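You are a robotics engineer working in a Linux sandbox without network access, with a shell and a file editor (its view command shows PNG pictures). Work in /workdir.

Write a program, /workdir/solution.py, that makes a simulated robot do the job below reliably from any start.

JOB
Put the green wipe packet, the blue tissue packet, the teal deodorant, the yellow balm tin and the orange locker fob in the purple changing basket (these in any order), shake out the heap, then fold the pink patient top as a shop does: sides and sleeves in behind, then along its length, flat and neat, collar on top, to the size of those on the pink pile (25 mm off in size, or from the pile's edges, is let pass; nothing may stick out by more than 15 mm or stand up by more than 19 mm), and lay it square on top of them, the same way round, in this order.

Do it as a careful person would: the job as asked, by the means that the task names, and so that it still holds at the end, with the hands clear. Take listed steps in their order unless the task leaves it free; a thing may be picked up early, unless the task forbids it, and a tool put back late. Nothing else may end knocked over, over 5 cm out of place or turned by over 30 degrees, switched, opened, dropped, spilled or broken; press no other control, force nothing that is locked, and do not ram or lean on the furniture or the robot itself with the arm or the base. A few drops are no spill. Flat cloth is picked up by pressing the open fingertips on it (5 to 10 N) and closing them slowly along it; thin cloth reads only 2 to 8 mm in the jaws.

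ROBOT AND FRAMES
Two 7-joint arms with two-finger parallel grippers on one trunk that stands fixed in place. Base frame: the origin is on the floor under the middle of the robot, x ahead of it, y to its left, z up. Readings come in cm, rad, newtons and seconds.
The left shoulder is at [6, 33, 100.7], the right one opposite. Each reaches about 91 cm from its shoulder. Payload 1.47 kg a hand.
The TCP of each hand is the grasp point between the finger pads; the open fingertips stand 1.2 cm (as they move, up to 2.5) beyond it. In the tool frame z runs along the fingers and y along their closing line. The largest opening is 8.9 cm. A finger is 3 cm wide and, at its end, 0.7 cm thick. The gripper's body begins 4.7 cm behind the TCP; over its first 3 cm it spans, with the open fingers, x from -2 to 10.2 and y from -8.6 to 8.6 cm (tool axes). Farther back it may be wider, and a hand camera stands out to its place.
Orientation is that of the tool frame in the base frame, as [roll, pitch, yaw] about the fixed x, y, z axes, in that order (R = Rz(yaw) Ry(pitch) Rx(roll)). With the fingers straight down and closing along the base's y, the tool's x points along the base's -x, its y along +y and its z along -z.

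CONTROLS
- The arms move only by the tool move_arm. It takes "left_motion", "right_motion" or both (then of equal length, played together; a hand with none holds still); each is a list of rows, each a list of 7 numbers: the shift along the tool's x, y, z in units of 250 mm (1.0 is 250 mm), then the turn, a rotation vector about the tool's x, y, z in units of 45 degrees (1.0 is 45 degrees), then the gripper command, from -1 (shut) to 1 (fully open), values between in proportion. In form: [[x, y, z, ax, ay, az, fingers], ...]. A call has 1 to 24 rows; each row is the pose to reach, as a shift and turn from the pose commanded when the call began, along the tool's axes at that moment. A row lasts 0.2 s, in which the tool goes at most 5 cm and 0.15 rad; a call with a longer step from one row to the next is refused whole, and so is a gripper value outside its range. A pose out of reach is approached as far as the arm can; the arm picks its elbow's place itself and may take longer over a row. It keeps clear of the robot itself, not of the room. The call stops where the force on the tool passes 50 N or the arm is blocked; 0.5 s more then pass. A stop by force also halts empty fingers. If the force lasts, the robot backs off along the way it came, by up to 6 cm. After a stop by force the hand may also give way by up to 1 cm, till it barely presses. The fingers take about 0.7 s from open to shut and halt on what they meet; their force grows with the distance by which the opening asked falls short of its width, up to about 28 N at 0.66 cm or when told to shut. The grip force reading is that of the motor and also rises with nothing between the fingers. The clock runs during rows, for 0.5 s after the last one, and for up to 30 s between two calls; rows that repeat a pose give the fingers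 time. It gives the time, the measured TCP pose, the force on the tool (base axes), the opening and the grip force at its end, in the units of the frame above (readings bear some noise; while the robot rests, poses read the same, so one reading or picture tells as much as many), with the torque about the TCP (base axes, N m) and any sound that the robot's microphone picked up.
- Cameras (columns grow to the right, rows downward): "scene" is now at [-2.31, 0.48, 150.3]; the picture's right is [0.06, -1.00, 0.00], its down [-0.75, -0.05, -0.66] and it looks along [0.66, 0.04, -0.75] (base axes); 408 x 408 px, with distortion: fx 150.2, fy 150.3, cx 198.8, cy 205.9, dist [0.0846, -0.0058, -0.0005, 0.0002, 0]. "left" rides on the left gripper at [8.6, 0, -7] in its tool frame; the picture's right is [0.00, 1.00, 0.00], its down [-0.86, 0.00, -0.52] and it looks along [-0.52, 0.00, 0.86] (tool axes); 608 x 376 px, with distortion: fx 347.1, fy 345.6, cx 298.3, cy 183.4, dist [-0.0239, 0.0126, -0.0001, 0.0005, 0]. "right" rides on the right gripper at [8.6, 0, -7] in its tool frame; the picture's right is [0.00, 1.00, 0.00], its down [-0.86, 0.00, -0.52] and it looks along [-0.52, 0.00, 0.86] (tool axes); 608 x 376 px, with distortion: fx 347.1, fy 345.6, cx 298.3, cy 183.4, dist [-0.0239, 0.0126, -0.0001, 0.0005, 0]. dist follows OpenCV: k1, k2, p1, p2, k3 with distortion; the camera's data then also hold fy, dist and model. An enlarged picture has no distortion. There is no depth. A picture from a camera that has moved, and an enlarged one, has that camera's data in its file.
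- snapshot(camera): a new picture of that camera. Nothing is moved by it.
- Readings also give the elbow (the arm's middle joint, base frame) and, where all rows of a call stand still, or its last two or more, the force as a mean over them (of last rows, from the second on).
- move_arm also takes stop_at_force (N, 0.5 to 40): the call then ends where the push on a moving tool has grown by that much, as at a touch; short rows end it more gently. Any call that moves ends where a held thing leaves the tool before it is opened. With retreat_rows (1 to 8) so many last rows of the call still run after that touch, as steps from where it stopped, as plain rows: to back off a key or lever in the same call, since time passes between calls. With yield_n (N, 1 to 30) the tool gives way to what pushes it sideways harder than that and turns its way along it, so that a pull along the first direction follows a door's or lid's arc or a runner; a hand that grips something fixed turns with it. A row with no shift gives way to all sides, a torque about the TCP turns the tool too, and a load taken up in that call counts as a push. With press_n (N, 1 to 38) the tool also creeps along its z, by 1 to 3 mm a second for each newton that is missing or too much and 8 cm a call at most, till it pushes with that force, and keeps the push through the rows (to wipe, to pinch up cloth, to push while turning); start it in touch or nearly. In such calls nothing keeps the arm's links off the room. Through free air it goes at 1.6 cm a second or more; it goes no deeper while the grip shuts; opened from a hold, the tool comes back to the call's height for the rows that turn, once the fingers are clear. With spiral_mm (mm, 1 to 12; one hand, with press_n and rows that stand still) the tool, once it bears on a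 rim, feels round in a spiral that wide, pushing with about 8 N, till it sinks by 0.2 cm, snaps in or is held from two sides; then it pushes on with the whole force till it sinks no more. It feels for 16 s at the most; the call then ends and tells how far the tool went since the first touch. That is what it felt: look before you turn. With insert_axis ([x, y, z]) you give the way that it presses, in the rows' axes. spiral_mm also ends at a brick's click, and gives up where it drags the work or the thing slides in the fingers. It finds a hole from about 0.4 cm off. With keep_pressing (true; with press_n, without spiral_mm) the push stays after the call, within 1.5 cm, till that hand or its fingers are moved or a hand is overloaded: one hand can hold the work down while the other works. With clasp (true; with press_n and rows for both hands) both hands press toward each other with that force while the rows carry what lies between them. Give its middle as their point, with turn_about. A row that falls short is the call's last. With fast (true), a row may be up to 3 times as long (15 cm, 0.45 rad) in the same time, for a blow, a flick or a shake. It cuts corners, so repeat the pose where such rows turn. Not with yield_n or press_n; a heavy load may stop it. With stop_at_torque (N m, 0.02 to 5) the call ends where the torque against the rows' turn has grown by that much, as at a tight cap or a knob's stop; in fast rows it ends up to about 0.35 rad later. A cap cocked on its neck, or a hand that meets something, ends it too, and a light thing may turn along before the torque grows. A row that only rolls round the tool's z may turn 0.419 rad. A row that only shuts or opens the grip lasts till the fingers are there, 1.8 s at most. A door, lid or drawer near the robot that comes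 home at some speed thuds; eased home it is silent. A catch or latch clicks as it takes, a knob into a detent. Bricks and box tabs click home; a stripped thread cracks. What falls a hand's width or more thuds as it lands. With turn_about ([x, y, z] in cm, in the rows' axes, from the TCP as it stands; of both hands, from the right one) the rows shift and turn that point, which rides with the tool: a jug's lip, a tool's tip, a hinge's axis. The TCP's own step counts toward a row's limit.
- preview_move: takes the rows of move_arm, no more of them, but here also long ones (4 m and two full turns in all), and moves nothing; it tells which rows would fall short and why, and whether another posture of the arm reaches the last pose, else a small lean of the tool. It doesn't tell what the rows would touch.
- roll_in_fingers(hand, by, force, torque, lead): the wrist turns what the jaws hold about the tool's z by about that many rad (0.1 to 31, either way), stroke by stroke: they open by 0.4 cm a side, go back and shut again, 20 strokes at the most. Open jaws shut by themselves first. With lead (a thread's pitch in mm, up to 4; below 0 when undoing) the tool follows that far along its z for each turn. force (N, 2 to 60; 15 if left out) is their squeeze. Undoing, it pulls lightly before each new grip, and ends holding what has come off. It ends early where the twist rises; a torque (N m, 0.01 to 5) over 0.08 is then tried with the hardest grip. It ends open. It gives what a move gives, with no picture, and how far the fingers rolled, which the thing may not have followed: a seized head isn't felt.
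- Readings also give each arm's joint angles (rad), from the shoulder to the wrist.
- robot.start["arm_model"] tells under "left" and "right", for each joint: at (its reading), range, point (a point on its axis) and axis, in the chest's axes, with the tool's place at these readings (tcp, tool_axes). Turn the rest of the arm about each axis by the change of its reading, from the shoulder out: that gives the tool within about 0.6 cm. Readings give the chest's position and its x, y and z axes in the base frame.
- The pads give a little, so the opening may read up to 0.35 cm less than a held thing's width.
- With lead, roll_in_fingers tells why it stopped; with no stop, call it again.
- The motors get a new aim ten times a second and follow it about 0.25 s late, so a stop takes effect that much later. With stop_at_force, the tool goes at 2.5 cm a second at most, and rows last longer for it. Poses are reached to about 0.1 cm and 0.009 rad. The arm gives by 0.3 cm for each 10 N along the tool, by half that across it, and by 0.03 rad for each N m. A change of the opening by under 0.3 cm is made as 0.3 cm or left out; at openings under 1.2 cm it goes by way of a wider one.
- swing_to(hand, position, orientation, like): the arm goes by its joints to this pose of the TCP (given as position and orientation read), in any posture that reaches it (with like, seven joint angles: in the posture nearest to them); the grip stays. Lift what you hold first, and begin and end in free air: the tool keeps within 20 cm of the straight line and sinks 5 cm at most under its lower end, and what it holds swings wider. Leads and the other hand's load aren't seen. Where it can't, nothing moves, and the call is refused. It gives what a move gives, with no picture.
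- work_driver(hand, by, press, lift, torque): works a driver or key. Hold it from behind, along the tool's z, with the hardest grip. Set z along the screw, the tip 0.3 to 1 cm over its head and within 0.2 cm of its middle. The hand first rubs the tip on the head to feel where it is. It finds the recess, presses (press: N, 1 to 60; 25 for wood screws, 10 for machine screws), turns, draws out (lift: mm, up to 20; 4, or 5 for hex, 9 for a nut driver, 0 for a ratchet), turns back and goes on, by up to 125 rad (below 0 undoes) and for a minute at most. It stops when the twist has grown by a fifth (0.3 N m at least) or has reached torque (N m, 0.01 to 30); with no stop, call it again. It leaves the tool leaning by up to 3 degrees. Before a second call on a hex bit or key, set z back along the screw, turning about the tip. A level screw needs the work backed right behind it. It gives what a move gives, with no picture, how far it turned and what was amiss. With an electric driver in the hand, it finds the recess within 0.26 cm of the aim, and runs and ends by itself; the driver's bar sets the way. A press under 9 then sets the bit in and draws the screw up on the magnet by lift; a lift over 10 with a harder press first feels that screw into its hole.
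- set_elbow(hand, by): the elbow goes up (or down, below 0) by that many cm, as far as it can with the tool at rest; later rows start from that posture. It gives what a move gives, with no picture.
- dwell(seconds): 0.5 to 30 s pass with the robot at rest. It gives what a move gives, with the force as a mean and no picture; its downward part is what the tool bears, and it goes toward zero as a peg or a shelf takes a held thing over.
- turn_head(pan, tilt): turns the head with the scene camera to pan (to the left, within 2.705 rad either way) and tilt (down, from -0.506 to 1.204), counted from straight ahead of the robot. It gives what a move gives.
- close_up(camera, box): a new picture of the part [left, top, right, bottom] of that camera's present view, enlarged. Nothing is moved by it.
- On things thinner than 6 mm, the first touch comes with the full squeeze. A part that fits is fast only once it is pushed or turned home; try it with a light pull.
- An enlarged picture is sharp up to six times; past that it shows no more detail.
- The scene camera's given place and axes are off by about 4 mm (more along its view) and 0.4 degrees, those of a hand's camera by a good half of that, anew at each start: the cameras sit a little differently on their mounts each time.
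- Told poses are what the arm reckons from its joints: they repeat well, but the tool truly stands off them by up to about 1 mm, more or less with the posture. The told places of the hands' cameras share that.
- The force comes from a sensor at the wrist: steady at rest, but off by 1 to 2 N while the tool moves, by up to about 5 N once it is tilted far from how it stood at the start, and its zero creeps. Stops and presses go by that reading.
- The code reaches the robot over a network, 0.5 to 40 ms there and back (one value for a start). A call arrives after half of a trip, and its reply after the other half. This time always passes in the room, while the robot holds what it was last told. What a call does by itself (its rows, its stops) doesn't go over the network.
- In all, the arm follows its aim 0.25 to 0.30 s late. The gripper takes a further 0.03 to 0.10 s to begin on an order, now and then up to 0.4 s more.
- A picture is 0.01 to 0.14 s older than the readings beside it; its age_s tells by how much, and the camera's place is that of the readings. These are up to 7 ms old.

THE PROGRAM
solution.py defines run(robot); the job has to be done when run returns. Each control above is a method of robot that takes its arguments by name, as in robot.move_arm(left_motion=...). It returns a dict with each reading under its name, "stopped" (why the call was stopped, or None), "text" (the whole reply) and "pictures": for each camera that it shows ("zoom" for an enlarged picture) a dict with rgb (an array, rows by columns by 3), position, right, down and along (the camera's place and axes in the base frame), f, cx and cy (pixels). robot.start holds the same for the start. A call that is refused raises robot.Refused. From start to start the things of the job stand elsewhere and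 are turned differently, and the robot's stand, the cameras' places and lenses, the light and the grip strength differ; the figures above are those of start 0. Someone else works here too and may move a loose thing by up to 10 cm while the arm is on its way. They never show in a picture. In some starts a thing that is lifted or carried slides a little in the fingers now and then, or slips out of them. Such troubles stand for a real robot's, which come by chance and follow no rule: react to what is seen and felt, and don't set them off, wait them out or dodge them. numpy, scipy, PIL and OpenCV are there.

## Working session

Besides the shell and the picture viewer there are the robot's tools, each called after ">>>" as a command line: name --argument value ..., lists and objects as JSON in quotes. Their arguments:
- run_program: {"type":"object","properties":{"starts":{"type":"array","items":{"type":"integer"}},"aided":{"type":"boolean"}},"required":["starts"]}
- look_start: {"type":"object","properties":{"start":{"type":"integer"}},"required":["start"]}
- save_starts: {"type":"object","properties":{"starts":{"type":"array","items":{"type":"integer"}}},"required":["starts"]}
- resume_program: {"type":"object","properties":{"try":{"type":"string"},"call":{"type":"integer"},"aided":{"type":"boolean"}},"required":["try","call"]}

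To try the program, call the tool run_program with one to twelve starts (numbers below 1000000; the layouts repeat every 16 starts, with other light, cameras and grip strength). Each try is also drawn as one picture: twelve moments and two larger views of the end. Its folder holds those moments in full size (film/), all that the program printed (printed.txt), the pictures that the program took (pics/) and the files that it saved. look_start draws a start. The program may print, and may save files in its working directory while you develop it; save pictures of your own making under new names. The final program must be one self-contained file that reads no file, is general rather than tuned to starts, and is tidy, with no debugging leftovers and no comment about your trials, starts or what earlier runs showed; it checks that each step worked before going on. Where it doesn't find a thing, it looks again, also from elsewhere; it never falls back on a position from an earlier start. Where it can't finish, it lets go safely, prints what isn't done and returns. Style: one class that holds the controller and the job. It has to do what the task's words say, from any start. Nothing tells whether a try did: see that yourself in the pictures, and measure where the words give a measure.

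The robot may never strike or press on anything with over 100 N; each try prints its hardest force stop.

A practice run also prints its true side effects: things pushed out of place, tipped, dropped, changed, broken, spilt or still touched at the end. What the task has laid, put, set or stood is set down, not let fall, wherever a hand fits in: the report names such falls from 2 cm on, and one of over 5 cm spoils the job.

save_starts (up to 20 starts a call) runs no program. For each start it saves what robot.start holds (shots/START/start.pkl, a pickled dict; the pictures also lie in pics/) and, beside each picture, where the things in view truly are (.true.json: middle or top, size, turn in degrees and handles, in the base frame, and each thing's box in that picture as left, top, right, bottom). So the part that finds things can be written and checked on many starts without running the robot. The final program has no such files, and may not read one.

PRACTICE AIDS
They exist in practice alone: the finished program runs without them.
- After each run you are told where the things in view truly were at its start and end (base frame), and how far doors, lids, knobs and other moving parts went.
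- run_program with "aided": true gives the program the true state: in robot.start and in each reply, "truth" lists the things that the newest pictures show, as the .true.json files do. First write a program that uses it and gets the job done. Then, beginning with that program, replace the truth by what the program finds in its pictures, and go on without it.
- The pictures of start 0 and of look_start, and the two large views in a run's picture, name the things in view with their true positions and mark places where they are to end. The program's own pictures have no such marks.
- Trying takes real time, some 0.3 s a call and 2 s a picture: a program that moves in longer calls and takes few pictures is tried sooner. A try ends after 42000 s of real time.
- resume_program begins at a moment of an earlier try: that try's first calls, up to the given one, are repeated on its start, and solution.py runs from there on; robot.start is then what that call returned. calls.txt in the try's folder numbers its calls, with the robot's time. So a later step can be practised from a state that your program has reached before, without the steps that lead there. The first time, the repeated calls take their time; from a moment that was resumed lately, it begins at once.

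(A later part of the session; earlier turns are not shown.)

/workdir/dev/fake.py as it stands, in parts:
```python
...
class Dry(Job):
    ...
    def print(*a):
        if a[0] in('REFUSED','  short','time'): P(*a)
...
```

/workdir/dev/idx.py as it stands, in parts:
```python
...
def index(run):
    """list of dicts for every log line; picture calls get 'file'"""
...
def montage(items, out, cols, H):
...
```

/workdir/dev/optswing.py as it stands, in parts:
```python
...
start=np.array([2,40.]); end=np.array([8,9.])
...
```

```bash
cd /workdir; ls runs/016_start204 runs/016_start204/film; ls runs/016_start204/pics | wc -l; grep -v '^#' runs/016_start204/log.txt | sed 's/ STATE.*//' | tail -40; cat dev/idx.py dev/fake.py dev/off.py dev/kin.py
```

```text
runs/016_start204:
calls.txt
film
film.png
log.txt
pics
printed.txt
solution.py

runs/016_start204/film:
00_0s.png
01_21s.png
02_48s.png
03_71s.png
04_96s.png
05_124s.png
06_160s.png
07_201s.png
08_254s.png
09_328s.png
10_420s.png
11_520s.png
102
stretch 57.4 0.3
stretch 58.8 0.4
stretch 60.2 0.7
outline 60.2 [ 0 25 26 38 39 39 39 39 41 43 44 52 54 54 54 54 54 53 47 42 37]
== fold_sides after call 191 t 362.2
== take_crease after call 197 t 375.0
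strip 31.25494704563481 [[55.6 55.8 55.8 56.1 56.4]
 [80.4 80.4 80.6 81.4 81.2]] (array([58.8, 22.5]), np.int64(108), np.float32(0.5316514))
pinch right [77.6 -5. ] 0.41
pinch left [57.8 -5. ] 5.96
pinch left [58.8 -5. ] 5.96
pinch left [59.8 -5. ] 5.96
Starting over: the top could not be pinched.
== hang after call 214 t 409.8
length right 14.0
== hand_over after call 218 t 415.7
tip [68.6 -2.7] [64.1  6.7] [65.6  5.2]
pinch left [65.6  5.2] 1.0
== hang after call 223 t 426.0
length left 54.0
== hand_over after call 228 t 437.1
tip [68.9  4.5] [68.   1.7] [69.4  3. ]
pinch right [69.4  3. ] 0.78
== hang after call 233 t 451.6
length right 62.5
== hand_over after call 238 t 462.9
tip [68.6  9.9] [71.9 22. ] [73.2 20.3]
pinch left [73.2 20.3] 0.37
== hold_up after call 243 t 480.8
stretch 56.5 0.3
stretch 58.9 0.5
stretch 61.3 0.7
stretch 63.7 1.8
outline 63.1 [ 3 10 10 11 12 12 12 14 14 14 21 25 26 24 26 28 28 25 19 11  5]
== take_next_corner after call 251 t 494.8
next corner left 12.617117690037414 28.031645871119615 [70  6]
tip [70  6] [67.5 17. ] [68.9 16.1]
pinch right [68.9 16.1] 0.41
== hold_up after call 260 t 520.5
LATE
import re, glob, os, sys, ast, numpy as np
def index(run):
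    """list of dicts for every log line; picture calls get 'file'"""
    files = sorted(f for f in glob.glob(run + '/pics/*.png') if not os.path.basename(f).startswith('000'))
    out = []; k = 0
    for l in open(run + '/log.txt'):
        l = l.rstrip('\n'); d = dict(line=l)
        m = re.match(r'#(\d+) (\d+)s (\w+)', l)
        if m:
            d.update(n=int(m[1]), real=int(m[2]), call=m[3])
            t = re.search(r"TRUTH (\{.*?\})", l)
            if t: d['truth'] = ast.literal_eval(t[1])
            for h in 'lr':
                p = re.search(r'\| %s \[(.*?)\] F \[(.*?)\] o ([\d.]+)' % h, l)
                if p: d[h] = np.array(p[1].split(), float); d[h + 'F'] = np.array(p[2].split(), float); d[h + 'o'] = float(p[3])
            t = re.search(r' t ([\d.]+) late', l)
            if t: d['t'] = float(t[1])
            if m[3] in ('snapshot', 'close_up') and k < len(files): d['file'] = files[k]; k += 1
        out.append(d)
    return out
def before(idx, prefix):
    res = []; last = None
    for d in idx:
        if 'file' in d: last = d
        if d['line'].startswith(prefix): res.append((last, d['line']))
    return res
def montage(items, out, cols, H):
    import cv2
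    ims = []
    for f, label in items:
        im = cv2.imread(f); im = cv2.resize(im, (int(im.shape[1] * H / im.shape[0]), H), interpolation=cv2.INTER_AREA)
        cv2.putText(im, label, (3, 13), 0, 0.42, (0, 255, 255), 1); ims.append(im)
    rows = [np.hstack(ims[i:i + cols]) for i in range(0, len(ims), cols)]
    W = max(r.shape[1] for r in rows)
    cv2.imwrite(out, np.vstack([np.pad(r, ((0, 0), (0, W - r.shape[1]), (0, 0))) for r in rows]))
# dry run of the cloth stages against a robot that only keeps poses; checks row limits and reach
exec(open('/workdir/dev/off.py').read())
from kin import Arm
class Fake:
    class Refused(Exception): pass
    def __init__(s):
        s.P={'left':(np.array([42,58,108.]),Job.tool(35,20)),'right':(np.array([42,-52,108.]),Job.tool(-28,20))}; s.o={'left':8.9,'right':8.9}; s.taut=60; s.t=0; s.keys=[]
        s.arm={h:Arm(h) for h in s.P}; s.q={h:s.arm[h].ik(*s.P[h],ELBOW_UP,500)[0] for h in s.P}; s.start=s.read()
    def read(s):
        r={'stopped':None,'text':''}; d=np.linalg.norm(s.P['left'][0]+2.5*s.P['left'][1][:,2]-s.P['right'][0]-2.5*s.P['right'][1][:,2])
        for h,(p,R) in s.P.items():
            r[h+'_position']=p; r[h+'_orientation']=Rotation.from_matrix(R).as_euler('xyz'); r[h+'_opening']=max(s.o[h],0.3); r[h+'_contact_force']=[0,-SIDE[h]*max(d-s.taut,0)*1.2,0]
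        return r
    def move_arm(s,fast=False,**kw):
        import inspect; who=[f.function for f in inspect.stack()[1:6] if f.function not in('play','go','<module>')][:2]
        for h in s.P:
            rows=kw.get(h+'_motion')
            if rows is None: continue
            assert len(rows)<=24; p0,R0=s.P[h]; worst=0
            for row in rows:
                p=p0+R0@np.array(row[:3])*25; R=R0@Rotation.from_rotvec(np.array(row[3:6])*np.pi/4).as_matrix(); k=3 if fast else 1
                a,b=np.linalg.norm(p-s.P[h][0]),Rotation.from_matrix(s.P[h][1].T@R).magnitude()
                if a>5*k or b>0.15*k: print('REFUSED',who,h,a,b)
                s.P[h]=(p,R); s.o[h]=(row[6]+1)/2*8.9
                s.q[h],e=s.arm[h].ik(p,R,s.q[h],60)
                if e>worst: worst,wp,wq=e,p,s.q[h]
            if worst>0.3: print('  short',who,h,round(worst,1),wp,wq)
            n=len(rows)
        s.t+=n*0.2+0.5; s.keys.append((who,dict(s.P))); return s.read()
class Dry(Job):
    face=True
    def zoom(s,p): np.reshape(p,(-1,3)); return None
    def snapshot(s,c): return None
    def cloth(s,picture,grid):
        x,y,z=np.moveaxis(grid,2,0)
        if np.ptp(z)>1: return z>z.max()-s.depth
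        (a,b),(c,d)=s.box; return (x>a)&(x<b)&(y>c)&(y<d)
    def find_collar(s,picture,grid,heading=0): return np.array([72,s.tip('right')[1]+13.6]),heading,0.9 if s.face else 0.3
def dry(pile,face,quiet=False):
    r=Fake(); j=Dry(r); j.pile=(np.array(pile[:2]),np.radians(pile[2])); j.face=face; e=j.tray_edge(60)
    j.box=((68,90),(e+8,e+25)); j.depth=68; j.take_diagonal(); r.taut=68; j.depth=30
    for prof in ([0,14,18,24,25,28,34,35,36,36,37,38,38,38,40,28,18,14,10,5,0],)*2:
        r.taut=68; j.hold_up(58); j.take_next_corner(np.array(prof)[::1 if j.face else -1].astype(float)); 
    r.taut=44; j.hold_up(36); j.box=((52,110),(e-4,e+44)); j.lay_out(); r.keys=[]
    r.taut=53; old=j.look_at_cloth
    def look(hand,spot,height=102):
        import inspect; who=inspect.stack()[1].function
        j.box={'take_side':((52,110),(e-4,e+44)) if hand=='right' else ((40,80),(e-4,e+54)),'turn_over':((40,90),(e-10,j.tray_edge(70)+46.5)),'take_crease':((53.8,81),(e,max(j.tray_edge(56),j.tray_edge(76))+40.7))}[who]
        return old(hand,spot,height)
    j.look_at_cloth=look; j.fold_laid(); print('time',r.t); return r
if __name__=='__main__':
    import builtins; P=builtins.print
    def print(*a):
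        if a[0] in('REFUSED','  short','time'): P(*a)
    for pile,face in (((72,-30,-3),False),((74,-18,9),True),((74,-29,-10),True),((75,-23,12),False)):
        P(pile,face); dry(pile,face)
import sys, importlib.util, subprocess, json, glob, os, re, ast, pickle
sys.path.insert(0,'/workdir/dev')
from util import *
np.set_printoptions(precision=2,suppress=True,linewidth=220)
parts=''.join(open(f).read() for f in sorted(glob.glob('/workdir/src/p*.py'))).replace('#CONSTANTS\n', open('/workdir/src/constants.txt').read())
exec(compile(parts,'job','exec'))
def job():
    j=Job.__new__(Job); j.table_tint={}; j.head_error=np.eye(3); return j
def pic(j,f):
    cam='left' if 'left' in f else 'right' if 'right' in f else 'scene'
    return j.develop(loadpic(f),cam)
def layout(s):
    T={}
    for f in glob.glob(f'/workdir/shots/{s%16}/pics/*.true.json'):
        for t in json.load(open(f))['things']: T.setdefault(t['name'],t)
    return T
import numpy as np, pickle
from scipy.spatial.transform import Rotation as Rot
S=pickle.load(open('/workdir/shots/0/start.pkl','rb'))
class Arm:
    def __init__(s,h):
        m=S['arm_model'][h]; s.at=np.array(m['at']); s.rng=np.array(m['range']); s.P=np.array(m['point'])+[0,0,100.7]; s.A=np.array(m['axis']); s.A/=np.linalg.norm(s.A,axis=1)[:,None]
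        s.t=np.array(m['tcp'])+[0,0,100.7]; s.R=np.array(m['tool_axes']).T
    def fk(s,q):
        R=np.eye(3); t=np.zeros(3); P=[];A=[]
        for i in range(7):
            P.append(R@s.P[i]+t); A.append(R@s.A[i])
            Ri=Rot.from_rotvec(s.A[i]*(q[i]-s.at[i])).as_matrix()
            t=t+R@(s.P[i]-Ri@s.P[i]); R=R@Ri
        return R@s.t+t, R@s.R, np.array(P), np.array(A)
    def ik(s,p,R,q,it=150):
        q=np.array(q,float)
        for _ in range(it):
            t,Rt,P,A=s.fk(q); e=np.r_[p-t, 25*Rot.from_matrix(R@Rt.T).as_rotvec()]
            if np.linalg.norm(e)<0.02: break
            J=np.vstack([np.cross(A,t-P).T,25*A.T]); d=J.T@np.linalg.solve(J@J.T+2*np.eye(6),e)
            q=np.clip(q+d*min(1,0.3/np.abs(d).max()),s.rng[:,0],s.rng[:,1])
        return q,np.linalg.norm(e)
def tool(az,lean,spin=0):
    # leaning outward along azimuth az, camera on the upper side
    R0=np.diag([1.0,-1.0,-1.0])
    return (Rot.from_euler('z',az)*Rot.from_euler('y',-lean)).as_matrix()@R0@Rot.from_euler('z',spin).as_matrix()
if __name__=='__main__':
    a=Arm('right')
    for z in (75,80,100,120,140,160):
        out=[]
        for lean in (0,15,30,45,60,75,90,110,130):
            q=np.array([0,0.2,0,1.2,0,1.0,0]); best=None
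            for r in np.arange(40,95,0.5):
                q2,e=a.ik(np.array([6+r,-33,z]),tool(0,np.radians(lean)),q)
                if e<0.1: best=r; q=q2
            out.append(best)
        print(z,out)
```

View /workdir/start0/pics/000_scene.png

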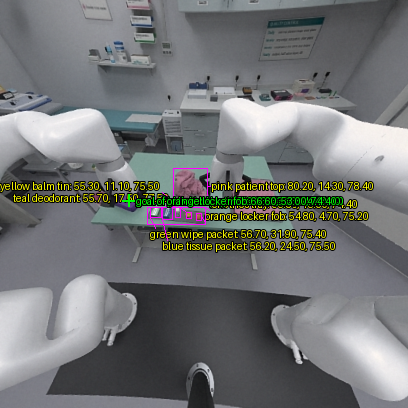

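```bash
cd /workdir/dev; cat > /tmp/m.py <<'E'
import sys; sys.path.insert(0,'/workdir/dev')
from idx import *
I=index('/workdir/runs/016_start204')
items=[(d['file'],str(d['n'])) for d in I if 'file' in d and 130<d['n']<205]
print([i[1] for i in items])
montage(items,'/tmp/a.png',5,300)
E
python3 /tmp/m.py; sed 's/ TRUTH {[^}]*}//; s/ STATE.*//' ../runs/016_start204/log.txt | awk '/== lay_out/{f=1} f' | cut -c1-230 | grep -v close_up | head -90
```

```text
['136', '140', '145', '154', '165', '170', '191', '193', '195', '200', '201']
== lay_out after call 136 t 248.7
#137 3901s move_arm t 250.5 late 0.1 | l [ 62.3  33.1 141.5] F [ 0.  -1.2 -1.6] o 0.55 j [-1.4 -0.6  0.9  1.6  1.1  0.8 -0.6] | r [ 62.5  -4.2 141.4] F [ 0.3  2.7 -1.6] o 0.67 j [ 0.1 -0.   0.4  1.4  0.   0.5 -0. ] 
#138 3958s move_arm t 254.3 late 0.7 | l [62.9 33.1 86.5] F [ 0.3 -1.6 -0.5] o 0.55 j [-2.  -0.6  2.1  2.2  1.8  0.3 -1.4] | r [62.9 -4.2 86.5] F [ 0.7  2.8 -1.7] o 0.67 j [ 0.4  0.4  0.   2.1 -0.5 -0.1  0.5] 
#139 3988s move_arm t 255.8 late 0.0 | l [51.9 29.3 81.6] F [ 0.8 -1.6 -0.4] o 0.55 j [-1.7 -0.5  1.9  2.5  1.2  0.4 -0.9] | r [51.8 -8.  81.6] F [ 0.2  2.4 -0.7] o 0.67 j [ 0.   0.3  0.4  2.3 -0.4  0.2  0.3] 
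laid out 107.19999999999982 2106.08
== take_side after call 140 t 255.8
#141 4022s move_arm t 257.8 late 1.3 | r [51.8 -8.1 81.5] F [ 0.3  0.5 -0.3] o 3.48 j [ 0.   0.3  0.4  2.3 -0.4  0.2  0.3] 
#142 4038s move_arm t 258.8 late 0.1 | r [49.8 -9.3 90.1] F [-0.2  0.  -0.3] o 3.48 j [-0.1 -0.   0.6  2.4  0.   0.4 -0. ] 
#143 4052s move_arm t 259.6 late 0.1 | l [51.9 25.4 79.5] F [ 0.5  0.3 -0.4] o 0.52 j [-1.7 -0.5  2.   2.4  1.3  0.4 -0.8] 
#144 4068s move_arm t 260.6 late 0.1 | r [53.8 -2.8 95.5] F [ 0.3  0.4 -0.8] o 8.88 j [-0.1  0.1  0.6  2.2 -0.1  0.4  0.1] 
#145 4070s snapshot
#146 4109s move_arm t 262.8 late 0.1 | r [51.9 -3.1 76.9] F [ 0.1 -0.3  6. ] o 6.07 j [ 0.2  0.6  0.4  1.9 -0.3  0.7  0.8] 
#147 4209s move_arm t 267.6 late 1.7 | r [51.9 -2.9 77.2] F [0.3 1.5 7. ] o 0.67 j [ 0.2  0.6  0.4  1.9 -0.3  0.7  0.8] 
#148 4227s move_arm t 268.3 late -0.0 | r [51.7 -3.1 78.2] F [0.2 0.4 0. ] o 0.67 j [ 0.2  0.6  0.4  1.9 -0.3  0.8  0.8] 
pinch right [52. -3.] 0.67
#149 4285s move_arm t 271.1 late 0.1 | l [28.1 33.4 79.7] F [ 0.9 -0.6  0. ] o 0.52 j [-1.4 -0.6  1.4  2.7  0.7  1.2 -0.3] | r [27.8  4.8 84.4] F [ 0.   0.6 -0.2] o 0.67 j [ 0.4  0.1  0.7  2.3 -0.1  0.7  1.1] 
#150 4305s move_arm t 272.1 late 0.3 | l [28.1 33.4 79.7] F [0.4 0.1 0.2] o 3.51 j [-1.4 -0.6  1.4  2.7  0.7  1.2 -0.3] 
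#151 4326s move_arm t 273.1 late 0.1 | l [30.9 34.4 88. ] F [ 0.3  0.5 -0.3] o 3.51 j [-1.3 -0.7  1.1  2.5  0.5  1.5 -0.3] 
#152 4369s move_arm t 275.2 late 0.8 | l [ 42.   39.9 101.6] F [0.5 0.3 0. ] o 3.51 j [-1.3 -0.7  0.8  2.3  0.6  1.3 -0.5] 
#153 4411s move_arm t 277.5 late 0.2 | l [ 73.1  17.9 101.4] F [ 0.2  0.1 -0.7] o 8.88 j [-2.1 -0.7  2.   1.5  0.9  0.9 -0.5] 
#154 4413s snapshot
collar [80.2 20.5] 6.0 0.44612148 17.836972268858762 [79.6  4. ]
#155 4484s move_arm t 281.3 late 1.9 | l [77.3  4.  77.1] F [-0.1  0.2 -0.6] o 5.96 j [-2.5 -1.1  2.8  1.3  0.1  0.4  0.5] 
#156 4667s move_arm t 290.7 late 6.3 | l [77.5  3.8 77.2] F [0.  0.1 7. ] o 0.89 j [-2.5 -1.1  2.8  1.3  0.1  0.4  0.5] 
#157 4692s move_arm t 292.0 late 0.6 | l [77.3  4.  77.8] F [-0.1  0.1 -0.1] o 0.41 j [-2.5 -1.   2.8  1.3  0.1  0.4  0.5] 
pinch left [77.4  4. ] 0.41
== turn_side after call 157 t 292.0
#158 4776s move_arm t 297.3 late 0.8 | l [ 70.7  27.4 125.3] F [ 0.3 -0.6 -1.1] o 0.41 j [-2.4 -0.5  2.1  1.   0.5  1.3  1.4] | r [ 70.6 -24.1 126. ] F [-0.1  0.8 -0.5] o 0.59 j [ 0.3  0.3 -0.2  1.   0.1  1.2 -1.5] 
#159 4786s move_arm t 298.1 late 0.1 | l [ 70.7  28.1 125.4] F [ 0.8 -0.1 -1.2] o 0.41 j [-2.4 -0.5  2.1  1.   0.6  1.3  1.4] | r [ 70.6 -24.8 125.8] F [ 0.1  0.6 -1. ] o 0.59 j [ 0.2  0.3 -0.2  1.   0.1  1.2 -1.5] 
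stretch 52.6 -0.4
#160 4807s move_arm t 299.7 late 0.9 | l [ 70.7  28.8 125.4] F [-0.3 -0.6 -1.3] o 0.41 j [-2.4 -0.4  2.1  1.   0.5  1.3  1.4] | r [ 70.8 -25.5 125.8] F [ 0.1  1.1 -0.9] o 0.59 j [ 0.2  0.3 -0.2  1.   0.1  1.2 -1.5] 
stretch 54.0 0.2
#161 4817s move_arm t 300.4 late -0.0 | l [ 70.7  29.5 125.4] F [ 0.  -1.2 -1.2] o 0.41 j [-2.5 -0.4  2.1  1.   0.5  1.3  1.4] | r [ 70.7 -26.1 125.8] F [ 0.3  1.8 -1.1] o 0.59 j [ 0.2  0.3 -0.2  1.   0.1  1.2 -1.5] 
stretch 55.4 0.8
#162 4827s move_arm t 301.2 late 0.1 | l [ 70.7  30.2 125.3] F [ 0.5 -2.7 -1.2] o 0.41 j [-2.5 -0.4  2.1  1.   0.5  1.3  1.4] | r [ 70.7 -26.8 125.8] F [ 0.1  3.3 -1.3] o 0.59 j [ 0.2  0.3 -0.2  1.   0.1  1.2 -1.5] 
stretch 56.8 2.3
#163 4836s move_arm t 302.0 late 0.1 | l [ 70.7  29.7 125.3] F [ 0.3 -1.3 -1.3] o 0.41 j [-2.4 -0.4  2.1  1.   0.5  1.3  1.4] | r [ 70.7 -26.4 125.8] F [ 0.2  1.8 -0.9] o 0.59 j [ 0.2  0.3 -0.2  1.   0.1  1.2 -1.5] 
#164 4875s move_arm t 305.2 late 0.1 | l [ 70.7  29.7 125.4] F [ 0.5 -1.6 -1.2] o 0.41 j [-2.4 -0.4  2.1  1.   0.5  1.3  1.4] | r [ 70.7 -26.4 125.8] F [ 0.3  1.9 -0.9] o 0.59 j [ 0.2  0.3 -0.2  1.   0.1  1.2 -1.5] 
outline 55.8 [28 28 28 28 27 38 39 39 39 39 39 39 38 44 46 47 48 50 47 42 34]
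== turn_over after call 165 t 305.2
#166 4954s move_arm t 310.2 late 0.1 | l [42.7 34.5 81.9] F [ 0.6 -1.2 -0.4] o 0.41 j [-1.3 -0.2  1.3  2.6  0.3  0.6  1.3] | r [ 42.9 -21.4  82.2] F [ 0.2  1.6 -0.3] o 0.59 j [ 0.4 -0.  -0.1  2.5 -0.   0.6 -1.3] 
#167 4977s move_arm t 311.4 late 0.5 | l [42.7 34.5 82. ] F [0.4 0.2 0.3] o 3.48 j [-1.3 -0.2  1.3  2.6  0.3  0.6  1.3] 
#168 4993s move_arm t 312.3 late 0.0 | l [42.7 34.5 91. ] F [0.2 0.  0.4] o 3.48 j [-1.1 -0.5  1.   2.5  0.5  1.   1.2] 
#169 5041s move_arm t 315.3 late 0.1 | l [ 61.9  28.9 101.4] F [0.4 0.5 0. ] o 8.84 j [-0.9 -0.   1.   2.1  0.1  0.6 -0. ] 
#170 5043s snapshot
turn over {'left': array([43. , 34.5]), 'right': array([ 43. , -21.3])} [68.1 29.6]
#171 5104s move_arm t 318.7 late 0.1 | l [67.9 29.7 76.7] F [0.9 0.1 0.3] o 5.96 j [-0.3  0.8  0.5  1.5 -0.5  0.9  1.9] 
#172 5287s move_arm t 327.7 late 5.9 | l [68.  29.7 76.7] F [-0.6  0.6  6.9] o 0.78 j [-0.3  0.8  0.5  1.5 -0.5  0.9  1.9] 
#173 5314s move_arm t 329.0 late 0.6 | l [67.8 29.7 77.8] F [-0.2 -0.5  0.3] o 0.48 j [-0.4  0.8  0.5  1.5 -0.5  0.9  1.9] 
pinch left [68.1 29.6] 0.48
#174 5338s move_arm t 330.2 late 0.5 | r [ 43.  -21.5  82.2] F [-0.1  0.3  0.1] o 3.48 j [ 0.4 -0.  -0.1  2.5  0.   0.6 -1.3] 
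#175 5360s move_arm t 331.3 late 0.2 | r [ 43.  -21.5  91.3] F [0.  0.2 0.1] o 3.48 j [ 0.4 -0.2 -0.1  2.4 -0.   0.9 -1.3] 
#176 5379s move_arm t 332.3 late 0.1 | r [ 43.  -21.5  99.2] F [-0.4 -0.1  0.1] o 3.48 j [ 0.4 -0.3 -0.1  2.3 -0.   1.2 -1.2] 
#177 5425s move_arm t 334.6 late 0.2 | r [ 68.1 -26.3  81.2] F [-0.5  0.3  0. ] o 5.96 j [ 0.2  0.7 -0.2  1.5  0.1  0.9 -1.5] 
#178 5620s move_arm t 344.0 late 6.3 | r [ 68.2 -26.3  81. ] F [-1.8  0.   7.1] o 0.0 j [ 0.2  0.7 -0.1  1.5  0.1  0.9 -1.5] 
#179 5637s move_arm t 344.7 late -0.0 | r [ 68.  -26.3  82. ] F [-0.6  0.  -0.4] o 0.0 j [ 0.2  0.7 -0.2  1.5  0.1  1.  -1.5] 
pinch right [ 68.1 -26.2] 0.0
#180 5662s move_arm t 345.9 late 0.5 | r [ 68.  -26.3  82. ] F [-0.3  0.1  0.5] o 3.48 j [ 0.2  0.7 -0.2  1.5  0.1  1.  -1.5] 
#181 5686s move_arm t 347.0 late 0.2 | r [ 68.  -26.4  91. ] F [-0.4  0.1  0.2] o 3.48 j [ 0.2  0.6 -0.1  1.4  0.1  1.2 -1.5] 
#182 5714s move_arm t 348.4 late 0.3 | r [ 68.  -24.8  81. ] F [-0.2  0.  -0.4] o 5.99 j [ 0.2  0.7 -0.1  1.5  0.1  0.9 -1.5] 
#183 5803s move_arm t 352.3 late 0.8 | r [ 68.2 -24.8  81.1] F [0.7 0.4 7.3] o 0.22 j [ 0.2  0.7 -0.1  1.5  0.1  0.9 -1.5] 
#184 5820s move_arm t 353.1 late 0.1 | r [ 68.  -24.8  81.9] F [-0.5  0.4  0. ] o 0.22 j [ 0.2  0.7 -0.1  1.5  0.1  1.  -1.5] 
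pinch right [ 68.1 -24.7] 0.22
#185 5873s move_arm t 356.0 late 0.2 | l [ 70.5  37.7 125.6] F [ 0.2  0.2 -1.1] o 0.48 j [-0.5  0.3  0.6  1.  -0.3  1.3  1.6] | r [ 70.8 -16.8 125.4] F [-0.5  0.9 -0.9] o 0.22 j [ 0.3  0.3 -0.1  1.   0.   1.2 -1.4] 
#186 5885s move_arm t 356.7 late -0.0 | l [ 70.5  38.3 125.6] F [ 0.4 -0.2 -1.6] o 0.48 j [-0.5  0.3  0.6  1.  -0.3  1.3  1.6] | r [ 70.9 -17.6 125.4] F [ 0.   0.7 -0.7] o 0.22 j [ 0.3  0.3 -0.1  1.   0.   1.2 -1.4] 
stretch 56.0 0.1
#187 5896s move_arm t 357.5 late 0.1 | l [ 70.5  39.  125.7] F [ 0.2 -0.4 -0.7] o 0.48 j [-0.5  0.4  0.6  1.  -0.3  1.3  1.6] | r [ 70.9 -18.2 125.4] F [ 0.3  0.9 -0.9] o 0.22 j [ 0.3  0.3 -0.1  1.   0.   1.2 -1.4] 
stretch 57.4 0.3
#188 5908s move_arm t 358.3 late 0.1 | l [ 70.5  39.7 125.7] F [ 0.1 -0.4 -1.4] o 0.48 j [-0.5  0.4  0.6  1.  -0.3  1.3  1.6] | r [ 70.9 -18.9 125.3] F [ 0.3  1.1 -0.8] o 0.22 j [ 0.3  0.3 -0.1  1.   0.   1.2 -1.4] 
stretch 58.8 0.4
#189 5920s move_arm t 359.1 late 0.1 | l [ 70.5  40.4 125.7] F [ 0.6 -0.6 -1.6] o 0.48 j [-0.5  0.4  0.6  1.  -0.3  1.3  1.6] | r [ 70.9 -19.7 125.4] F [ 0.1  1.5 -0.9] o 0.22 j [ 0.2  0.3 -0.1  1.   0.1  1.2 -1.4] 
stretch 60.2 0.7
#190 5967s move_arm t 362.2 late -0.0 | l [ 70.5  40.4 125.7] F [ 0.4 -0.4 -1.2] o 0.48 j [-0.5  0.4  0.6  1.  -0.3  1.3  1.6] | r [ 70.9 -19.6 125.4] F [ 0.3  1.3 -0.7] o 0.22 j [ 0.2  0.3 -0.   1.   0.   1.2 -1.4] 
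outline 60.2 [ 0 25 26 38 39 39 39 39 41 43 44 52 54 54 54 54 54 53 47 42 37]
== fold_sides after call 191 t 362.2
#192 6073s move_arm t 368.2 late 0.9 | l [ 61.4  25.8 100. ] F [ 0.5 -0.6 -0.5] o 0.48 j [-0.5  0.2  0.7  1.8 -0.2  1.   1.8] | r [ 61.6 -34.2 100. ] F [ 0.   1.1 -0.2] o 0.22 j [ 0.2  0.1 -0.2  1.8  0.   1.  -1.6] 
#194 6135s move_arm t 371.0 late 0.3 | l [78.3 25.9 77.7] F [ 0.7 -0.9 -0.2] o 0.48 j [-0.2  1.1  0.5  1.1 -0.5  0.9  1.9] | r [ 78.3 -34.3  81.8] F [-0.1  1.3 -0.2] o 0.22 j [ 0.1  0.9 -0.1  1.1  0.1  0.9 -1.6] 
#196 6167s move_arm t 373.0 late 1.3 | l [78.4 26.  77.6] F [ 0.  -0.1 -0.3] o 2.96 j [-0.2  1.1  0.5  1.1 -0.5  0.9  1.9] | r [ 78.3 -34.4  81.8] F [-0.2  0.2  0.1] o 2.96 j [ 0.   0.9 -0.1  1.1  0.1  0.9 -1.6] 
#197 6187s move_arm t 375.0 late 0.9 | l [76.9 26.  88.5] F [ 0.6  0.  -0.5] o 2.96 j [-0.2  0.9  0.5  1.1 -0.5  1.1  1.9] | r [ 76.9 -34.3  92.6] F [-0.2  0.1  0.2] o 2.96 j [ 0.1  0.8 -0.2  1.1  0.1  1.1 -1.6] 
== take_crease after call 197 t 375.0
#198 6190s move_arm t 378.3 late 0.0 | r [ 50.  -47.8 101.5] F [-0.2  0.   0.5] o 5.96 j [ 0.2 -0.2 -0.5  2.1 -0.1  1.   0.1] 
#199 6193s move_arm t 381.7 late 0.1 | l [ 63.1  14.3 107.5] F [ 0.   0.5 -0.8] o 8.84 j [-0.9  0.2  1.3  1.8 -0.3  0.8  0.2] 
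#200 6193s snapshot
strip 31.25494704563481 [[55.6 55.8 55.8 56.1 56.4]
 [80.4 80.4 80.6 81.4 81.2]] (array([58.8, 22.5]), np.int64(108), np.float32(0.5316514))
#202 6195s move_arm t 383.7 late 0.5 | l [45.9 24.8 99.5] F [ 0.4 -0.1 -0.2] o 8.84 j [-0.8 -0.6  0.8  2.3  0.5  1.1 -0.4] 
#203 6205s move_arm t 387.0 late 0.0 | r [77.9 -4.9 76.9] F [0.7 0.8 3.6] o 6.03 j [ 0.5  1.1 -0.2  1.1 -0.   0.6  0.5] 
#204 6411s move_arm t 395.8 late 5.7 | r [77.9 -5.  77.2] F [ 0.4 -0.4  7. ] o 0.7 j [ 0.5  1.1 -0.2  1.1 -0.   0.6  0.5] 
#205 6460s move_arm t 398.0 late 1.5 | r [77.7 -5.  78.3] F [-0.2  0.5  0. ] o 0.41 j [ 0.5  1.  -0.2  1.1 -0.   0.6  0.5] 
pinch right [77.6 -5. ] 0.41
```

View /tmp/a.png

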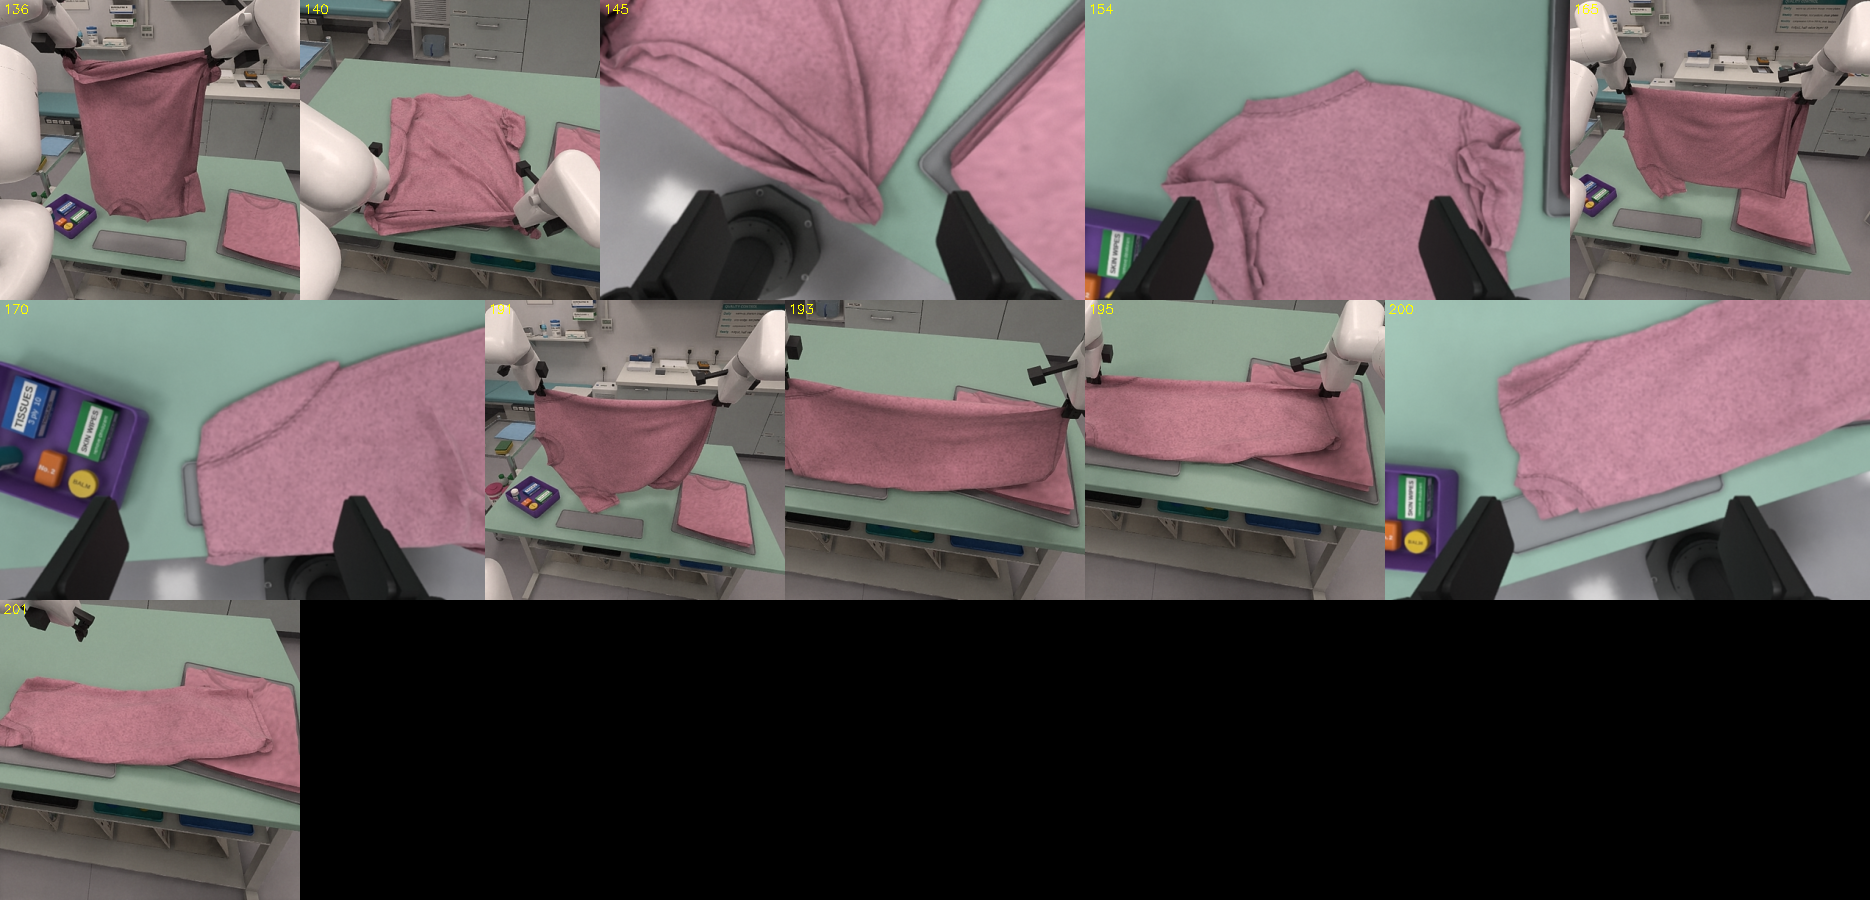

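```bash
cd /workdir; sed 's/ TRUTH {[^}]*}//; s/ STATE.*//' runs/016_start204/log.txt | grep -E '^#(1|2|3|4|20[6-9]|21[0-4]) ' | cut -c1-420; python3 - <<'E'
import pickle,numpy as np
np.set_printoptions(precision=2,suppress=True)
S=pickle.load(open('shots/0/start.pkl','rb'))
for h in('left','right'):
    m=S['arm_model'][h]; print(h,np.array(m['range']).tolist()); print(np.array(m['point']))
E
cat dev/cls.py dev/chain.py dev/optswing.py; ls runs/016_start204/pics | tail -30 | head -12
```

```text
#1 3s swing_to t 3.5 late 3.0 | l [ 42.  58. 108.] F [ 0.4  0.5 -0.1] o 8.88 j [-0.3 -0.4 -0.3  2.2 -0.2  1.   0.1] 
#2 7s swing_to t 7.2 late 3.2 | r [ 42.  -52.1 108. ] F [ 0.3 -0.1 -0.2] o 8.88 j [-0.2 -0.5 -0.2  2.3 -0.1  1.   0.1] 
#3 8s turn_head t 8.3 late 0.6 
#4 9s snapshot
#206 6524s move_arm t 400.7 late 0.2 | l [56.3 -0.5 88.1] F [ 0.2  0.4 -0.3] o 5.96 j [-1.5 -0.7  2.   1.9  0.7  0.6  0.2] left hand out of reach, approached as far as the arm can: row 7 (row 7: the arm would meet the other arm; short by 1.0 cm and 0.017 rad)
#207 6544s move_arm t 401.7 late 0.3 | l [56.3 -0.5 88.1] F [ 0.   0.5 -0.4] o 3.44 j [-1.5 -0.7  2.   1.9  0.7  0.6  0.2] 
#208 6584s move_arm t 403.5 late 0.9 | l [53.6 -0.5 96.5] F [ 0.3 -0.1 -0.2] o 3.44 j [-1.3 -0.6  1.8  1.9  0.5  0.8  0.3] 
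#209 6607s move_arm t 404.6 late -0.4 | l [55.5 -2.1 93.1] F [0.1 0.3 0. ] o 5.96 j [-1.4 -0.7  1.9  1.9  0.6  0.7  0.3] left hand out of reach, approached as far as the arm can: row 2 (row 2: the arm would meet the other arm; short by 4.0 cm and 0.017 rad)
#210 6630s move_arm t 405.8 late 0.5 | l [55.5 -2.1 93.1] F [ 0.1  0.5 -0.1] o 3.44 j [-1.4 -0.7  1.9  1.9  0.6  0.7  0.3] 
#211 6647s move_arm t 406.7 late -0.0 | l [ 52.9  -2.  100.9] F [ 0.2  0.1 -0.3] o 3.44 j [-1.2 -0.6  1.7  1.9  0.5  0.9  0.4] left hand out of reach, approached as far as the arm can: row 2 (row 2: the arm would meet the other arm; short by 0.7 cm and 0.0 rad)
#212 6672s move_arm t 408.0 late -0.4 | l [54.1 -2.5 98.4] F [ 0.5  0.1 -0.3] o 5.96 j [-1.3 -0.6  1.8  1.8  0.5  0.8  0.3] left hand out of reach, approached as far as the arm can: row 1 (row 1: the arm would meet the other arm; short by 1.4 cm and 0.0 rad)
#213 6690s move_arm t 409.0 late 0.3 | l [54.1 -2.6 98.4] F [ 0.4  0.2 -0.3] o 3.44 j [-1.3 -0.6  1.8  1.8  0.5  0.8  0.3] 
#214 6704s move_arm t 409.8 late -0.1 | l [ 53.4  -2.5 100.6] F [ 0.1  0.2 -0.4] o 3.44 j [-1.2 -0.6  1.7  1.8  0.5  0.9  0.4] left hand out of reach, approached as far as the arm can: row 1 (row 1: the arm would meet the other arm; short by 2.2 cm and 0.0 rad)
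left [[-3.05433, 3.05433], [-2.02458, 2.05949], [-3.05433, 3.05433], [-0.05236, 3.15905], [-3.05433, 3.05433], [-1.65806, 3.10669], [-3.05433, 3.05433]]
[[ 6.   33.    0.  ]
 [ 6.   33.    0.  ]
 [-3.43 51.92 20.29]
 [ 0.6  50.6  23.39]
 [29.81 33.6  32.89]
 [29.81 33.6  32.89]
 [35.97 29.17 23.18]]
right [[-3.05433, 3.05433], [-2.02458, 2.05949], [-3.05433, 3.05433], [-0.05236, 3.15905], [-3.05433, 3.05433], [-1.65806, 3.10669], [-3.05433, 3.05433]]
[[  6.   -33.     0.  ]
 [  6.   -33.     0.  ]
 [  2.27 -35.6   28.94]
 [  6.26 -32.29  29.76]
 [ 32.94 -10.14  35.31]
 [ 32.94 -10.14  35.31]
 [ 38.8   -5.3   25.61]]
exec(open('off.py').read())
from idx import *
def holds(run, starts):
  for s in starts:
    idx=index(f'../runs/{run}_start{s}'); j=job(); pos={}; last=None
    pic(j,f'../runs/{run}_start{s}/pics/005_scene.png')
    for d in idx:
        l=d['line']
        for h in 'lr':
            if h in d: pos[h]=d[h]
        if 'file' in d: last=d
        if 'STATE' in l:
            st=eval(l.split('STATE')[1]); j.pile=(np.array(st['pile'][0]),st['pile'][1]); j.head_error=Rotation.from_rotvec(st['head']).as_matrix(); stage=l.split()[1]
        if l.startswith('outline') and stage=='hold_up':
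            j.aim={H:(pos[H[0]],j.outward(H,pos[H[0]],least=30)) for H in SIDE}
            p=pic(j,last['file']); j.zoom=lambda pts:p
            yield s,last['n'],j
if __name__=='__main__':
  for s,n,j in holds('016',range(201,212)):
    ys,d=j.hanging(*SIDE); mid=(j.tip('left')[1]+j.tip('right')[1])/2
    w=lambda k:(d>d.max()-k).sum()*0.5
    inner=abs(ys-mid)<j.span()/2-2; yi,di=ys[inner],d[inner]; st=(di[8:]-di[:-8])*np.sign(mid-yi[4:-4]); k=st.argmax()
    print(s,n,f'span {j.span():.0f} max {d.max():.0f} at {ys[d>d.max()-1].mean()-mid:+.0f} w9 {w(9):.0f} w25 {w(25):.0f} r {w(9)/w(25):.2f} deep {ys[d>d.max()-10].mean()-mid:+.0f} step {st[k]:.0f} at {yi[k+4]-mid:+.0f}')
import numpy as np
def hand_traj(start, path, dt, tail=1.2, tau=0.06):
    # batch: path (B,n,2) -> (T,B,2); linear between rows, two first-order lags
    P=np.concatenate([start[:,None],path],1); n=path.shape[1]; T=int((n*0.2+tail)/dt)
    t=np.arange(T)*dt/0.2; i=np.minimum(t.astype(int),n-1); f=np.clip(t-i,0,1)[:,None,None]
    U=P[:,i].transpose(1,0,2)*(1-f)+P[:,i+1].transpose(1,0,2)*f
    a=U[0].copy(); b=a.copy(); out=np.empty_like(U)
    for k in range(T):
        a+=(U[k]-a)*dt/tau; b+=(a-b)*dt/tau; out[k]=b
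    return out
def sim(start, path, L=50, N=17, drag=0.022, lin=0.0, mu=0.5, ground=74.0, bend=0.0, dt=0.002, frames=False, mass=None):
    start=np.asarray(start,float); path=np.asarray(path,float); B=len(path)
    H=hand_traj(start,path,dt); l=L/N
    X=start[:,None]+np.stack([np.zeros(N+1),-np.arange(N+1)*l],-1)[None]; V=np.zeros_like(X)
    w=np.ones(N+1) if mass is None else 1/np.interp(np.arange(N+1)/N,*mass); w[0]=0; F=[]
    drag=np.reshape(drag,(-1,1,1)); lin=np.reshape(lin,(-1,1,1))
    for k in range(len(H)):
        t=np.gradient(X,axis=1); t/=np.linalg.norm(t,axis=2,keepdims=True)+1e-9; nrm=t[...,::-1]*[-1,1]
        vn=(V*nrm).sum(2,keepdims=True)
        V-=nrm*vn*np.minimum(drag*np.abs(vn)*dt,1)+V*lin*dt; V[...,1]-=981*dt
        if bend:
            c=(X[:,2:]-2*X[:,1:-1]+X[:,:-2])*bend*981/l**4*dt
            V[:,2:]-=c; V[:,:-2]-=c; V[:,1:-1]+=2*c
        Y=X+V*dt; Y[:,0]=H[k]
        for _ in range(4):
            for o in (0,1):
                a=Y[:,o:-1:2]; b=Y[:,o+1::2]; d=b-a; n=np.linalg.norm(d,axis=2,keepdims=True)+1e-9
                wa=w[o:-1:2][None,:,None]; wb=w[o+1::2][None,:,None]; c=d*(1-l/n)/(wa+wb); a+=c*wa; b-=c*wb
        g=ground(Y[...,0]) if callable(ground) else ground
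        pen=np.maximum(g-Y[...,1],0); pen[:,0]=0; Y[...,1]+=pen
        dx=Y[...,0]-X[...,0]; Y[...,0]-=np.sign(dx)*np.minimum(np.abs(dx),mu*pen)
        V=(Y-X)/dt; X=Y
        if frames and k%int(0.1/dt)==0: F.append(X.copy())
    return (X,np.array(F)) if frames else X
if __name__=='__main__':
    np.set_printoptions(precision=0,suppress=True,linewidth=200)
    path=[(74, 139), (84, 133), (86, 122), (85, 108), (80, 95), (72, 86), (65, 82)]
    dr=[0,0.011,0.022,0.044,0.09,0,0,0]; li=[0,0,0,0,0,0.5,1,2]
    X=sim([(66,140)]*8,[path]*8,L=48,drag=dr,lin=li,bend=8)
    for d,l,x in zip(dr,li,X): print(d,l,x[:,0].max().round(1),x[-1,0].round(1))
import sys; sys.path.insert(0,'dev')
from chain import *
np.set_printoptions(precision=1,suppress=True,linewidth=200)
n=int(sys.argv[1]); umax=float(sys.argv[2]); step=float(sys.argv[3]); goal=float(sys.argv[4])
start=np.array([2,40.]); end=np.array([8,9.])
def fix(P):
    P=P.copy(); prev=np.tile(start,(len(P),1))
    for i in range(n):
        P[:,i,1]=np.clip(P[:,i,1],8,44); P[:,i,0]=np.clip(P[:,i,0],-14,umax)
        d=P[:,i]-prev; m=np.linalg.norm(d,axis=1,keepdims=True); P[:,i]=prev+d*np.minimum(1,step/(m+1e-9)); prev=P[:,i]
    return P
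key=np.array([[2,40],[-6,40],[-12,40],[-8,40],[4,39],[15,35],[17,25],[14,15],[8,9]],float)
mu=np.stack([np.interp(np.linspace(0,len(key)-1,n+1)[1:],np.arange(len(key)),key[:,k]) for k in (0,1)],1)
sd=np.ones_like(mu)*4; rng=np.random.default_rng(0)
for it in range(18):
    B=90; P=fix(mu+sd*rng.standard_normal((B,n,2))); P[0]=fix(mu[None])[0]
    X,F=sim(np.tile(start,(2*B,1)),np.concatenate([P,P]),L=35.5,N=12,drag=[0.006]*B+[0.016]*B,bend=12,dt=0.0025,ground=0.0,mu=0.6,frames=True)
    tip=X[:,-1,0].reshape(2,B)
    d=np.diff(F,axis=2); ang=np.arctan2(d[...,0],-d[...,1]); curl=np.abs(ang[...,-1]-ang[...,-4]).max(0).reshape(2,B).mean(0)
    sc=-np.abs(tip-goal).mean(0)-0.7*np.linalg.norm(P[:,-1]-end,axis=1)-0.05*np.abs(np.diff(np.concatenate([np.tile(start,(B,2,1)),P],1),2,axis=1)).sum((1,2))-2*curl
    o=np.argsort(-sc)[:12]; mu=P[o].mean(0); sd=0.6*sd+0.4*(P[o].std(0)+0.2)
    if it%6==0 or it==17: print(it,sc[o[0]].round(1),tip[:,o[0]],tip[:,0],curl[0].round(2))
print(start,fix(mu[None])[0].round().astype(int).tolist())
print(F[::2,0,[0,6,12]].reshape(-1,6)[:14])
198_zoom.json
198_zoom.png
204_left.json
204_left.png
227_zoom.json
227_zoom.png
230_zoom.json
230_zoom.png
232_zoom.json
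232_zoom.png
237_left.json
237_left.png
```

```bash
cd /workdir; for s in 201 202 203 204 205 206 207 208 209 210 211; do echo "--- $s"; sed 's/ TRUTH {[^}]*}//; s/ STATE.*//' runs/016_start$s/log.txt | grep -A2 -E '^== lay_out' | grep '^#' | cut -c1-330 | head -4; done
```

```text
--- 201
--- 202
#212 7707s move_arm t 441.9 late 0.1 | l [ 62.1  35.2 142. ] F [ 1.2 -9.9  2.3] o 1.12 j [-1.5 -0.6  0.9  1.6  1.2  0.9 -0.6] | r [ 62.    1.1 142.2] F [ 1.3 13.3  1.2] o 0.38 j [ 0.2  0.1  0.3  1.3 -0.1  0.5  0.1] 
--- 203
#239 7760s move_arm t 477.6 late 1.1 | l [ 62.3  32.5 141.6] F [ 0.  -0.9 -1.1] o 0.6 j [-1.1 -0.4  0.8  1.6  0.8  0.7 -0.5] | r [ 62.2  -4.3 141.3] F [1.  0.2 0.9] o 0.48 j [-0.2 -0.   0.7  1.4  0.   0.5 -0. ] 
#240 7835s move_arm t 484.8 late 4.1 | l [62.9 32.7 86.6] F [ 0.3 -1.5 -0.6] o 0.6 j [-0.5  0.3  0.4  2.1 -1.8 -0.   1.6] | r [62.9 -4.8 86.2] F [0.8 1.5 0.8] o 0.48 j [ 0.4  0.4 -0.   2.1 -0.6 -0.1  0.6] 
--- 204
#137 3901s move_arm t 250.5 late 0.1 | l [ 62.3  33.1 141.5] F [ 0.  -1.2 -1.6] o 0.55 j [-1.4 -0.6  0.9  1.6  1.1  0.8 -0.6] | r [ 62.5  -4.2 141.4] F [ 0.3  2.7 -1.6] o 0.67 j [ 0.1 -0.   0.4  1.4  0.   0.5 -0. ] 
#138 3958s move_arm t 254.3 late 0.7 | l [62.9 33.1 86.5] F [ 0.3 -1.6 -0.5] o 0.55 j [-2.  -0.6  2.1  2.2  1.8  0.3 -1.4] | r [62.9 -4.2 86.5] F [ 0.7  2.8 -1.7] o 0.67 j [ 0.4  0.4  0.   2.1 -0.5 -0.1  0.5] 
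--- 205
--- 206
#167 4908s move_arm t 327.1 late 0.1 | l [ 62.2  38.5 141.6] F [-0.2 -3.1 -1.3] o 0.4 j [-1.  -0.4  0.7  1.6  0.6  0.6 -0.4] | r [ 62.    2.6 141.6] F [-1.4  1.4  1.9] o 0.35 j [-0.4  0.2  1.1  1.3 -0.4  0.6  0.2] 
--- 207
--- 208
--- 209
--- 210
#130 3389s move_arm t 222.3 late 0.1 | l [ 62.4  37.  141.6] F [-0.2 -0.7 -0.6] o 0.37 j [-1.1 -0.4  0.8  1.6  0.7  0.6 -0.4] | r [ 62.5  -6.9 141.5] F [-0.5  0.9 -0.1] o 0.4 j [ 0.  -0.1  0.4  1.5  0.   0.5 -0. ] 
#131 3499s move_arm t 229.8 late 4.4 | l [63.2 37.3 86.7] F [ 0.  -0.8 -0.3] o 0.37 j [-2.5 -0.4  2.6  2.1  1.7  0.  -1.5] | r [62.9 -7.4 86.5] F [-0.3  1.4  0.1] o 0.4 j [ 0.4  0.4 -0.   2.1 -0.6 -0.1  0.5] 
--- 211
#139 3905s move_arm t 229.5 late 0.1 | l [ 62.3  37.7 141.3] F [ 0.  -0.8 -0.6] o 0.43 j [-1.  -0.4  0.7  1.7  0.6  0.6 -0.4] | r [ 62.3  -2.1 141.6] F [ 0.   1.6 -0.8] o 0.32 j [ 0.2  0.   0.4  1.4 -0.1  0.5  0.1] 
#140 4003s move_arm t 235.7 late 3.1 | l [62.9 37.5 86.1] F [-0.5 -1.8 -1.4] o 0.43 j [-0.5  0.3  0.3  2.1 -1.8 -0.   1.6] | r [63.4 -3.3 86.6] F [ 0.1  1.4 -0.3] o 0.32 j [ 0.5  0.5 -0.   2.1 -0.5 -0.1  0.4] 
#214 6831s move_arm t 412.1 late 0.0 | l [ 62.1  35.6 141.5] F [-0.2 -5.  -0.1] o 0.41 j [-1.5 -0.6  0.9  1.6  1.1  0.8 -0.6] | r [ 62.   -0.1 141.5] F [-0.1  5.5 -0.8] o 0.41 j [-0.1  0.1  0.7  1.4 -0.1  0.5  0.1] 
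#215 6883s move_arm t 415.8 late 0.6 | l [62.8 35.7 86.7] F [-0.7 -6.1  0.4] o 0.43 j [-2.  -0.6  2.   2.2  1.8  0.4 -1.4] | r [63.  -0.5 87.1] F [-0.5  5.7  0.7] o 0.41 j [ 0.4  0.5  0.1  2.  -0.6 -0.1  0.6] 
```

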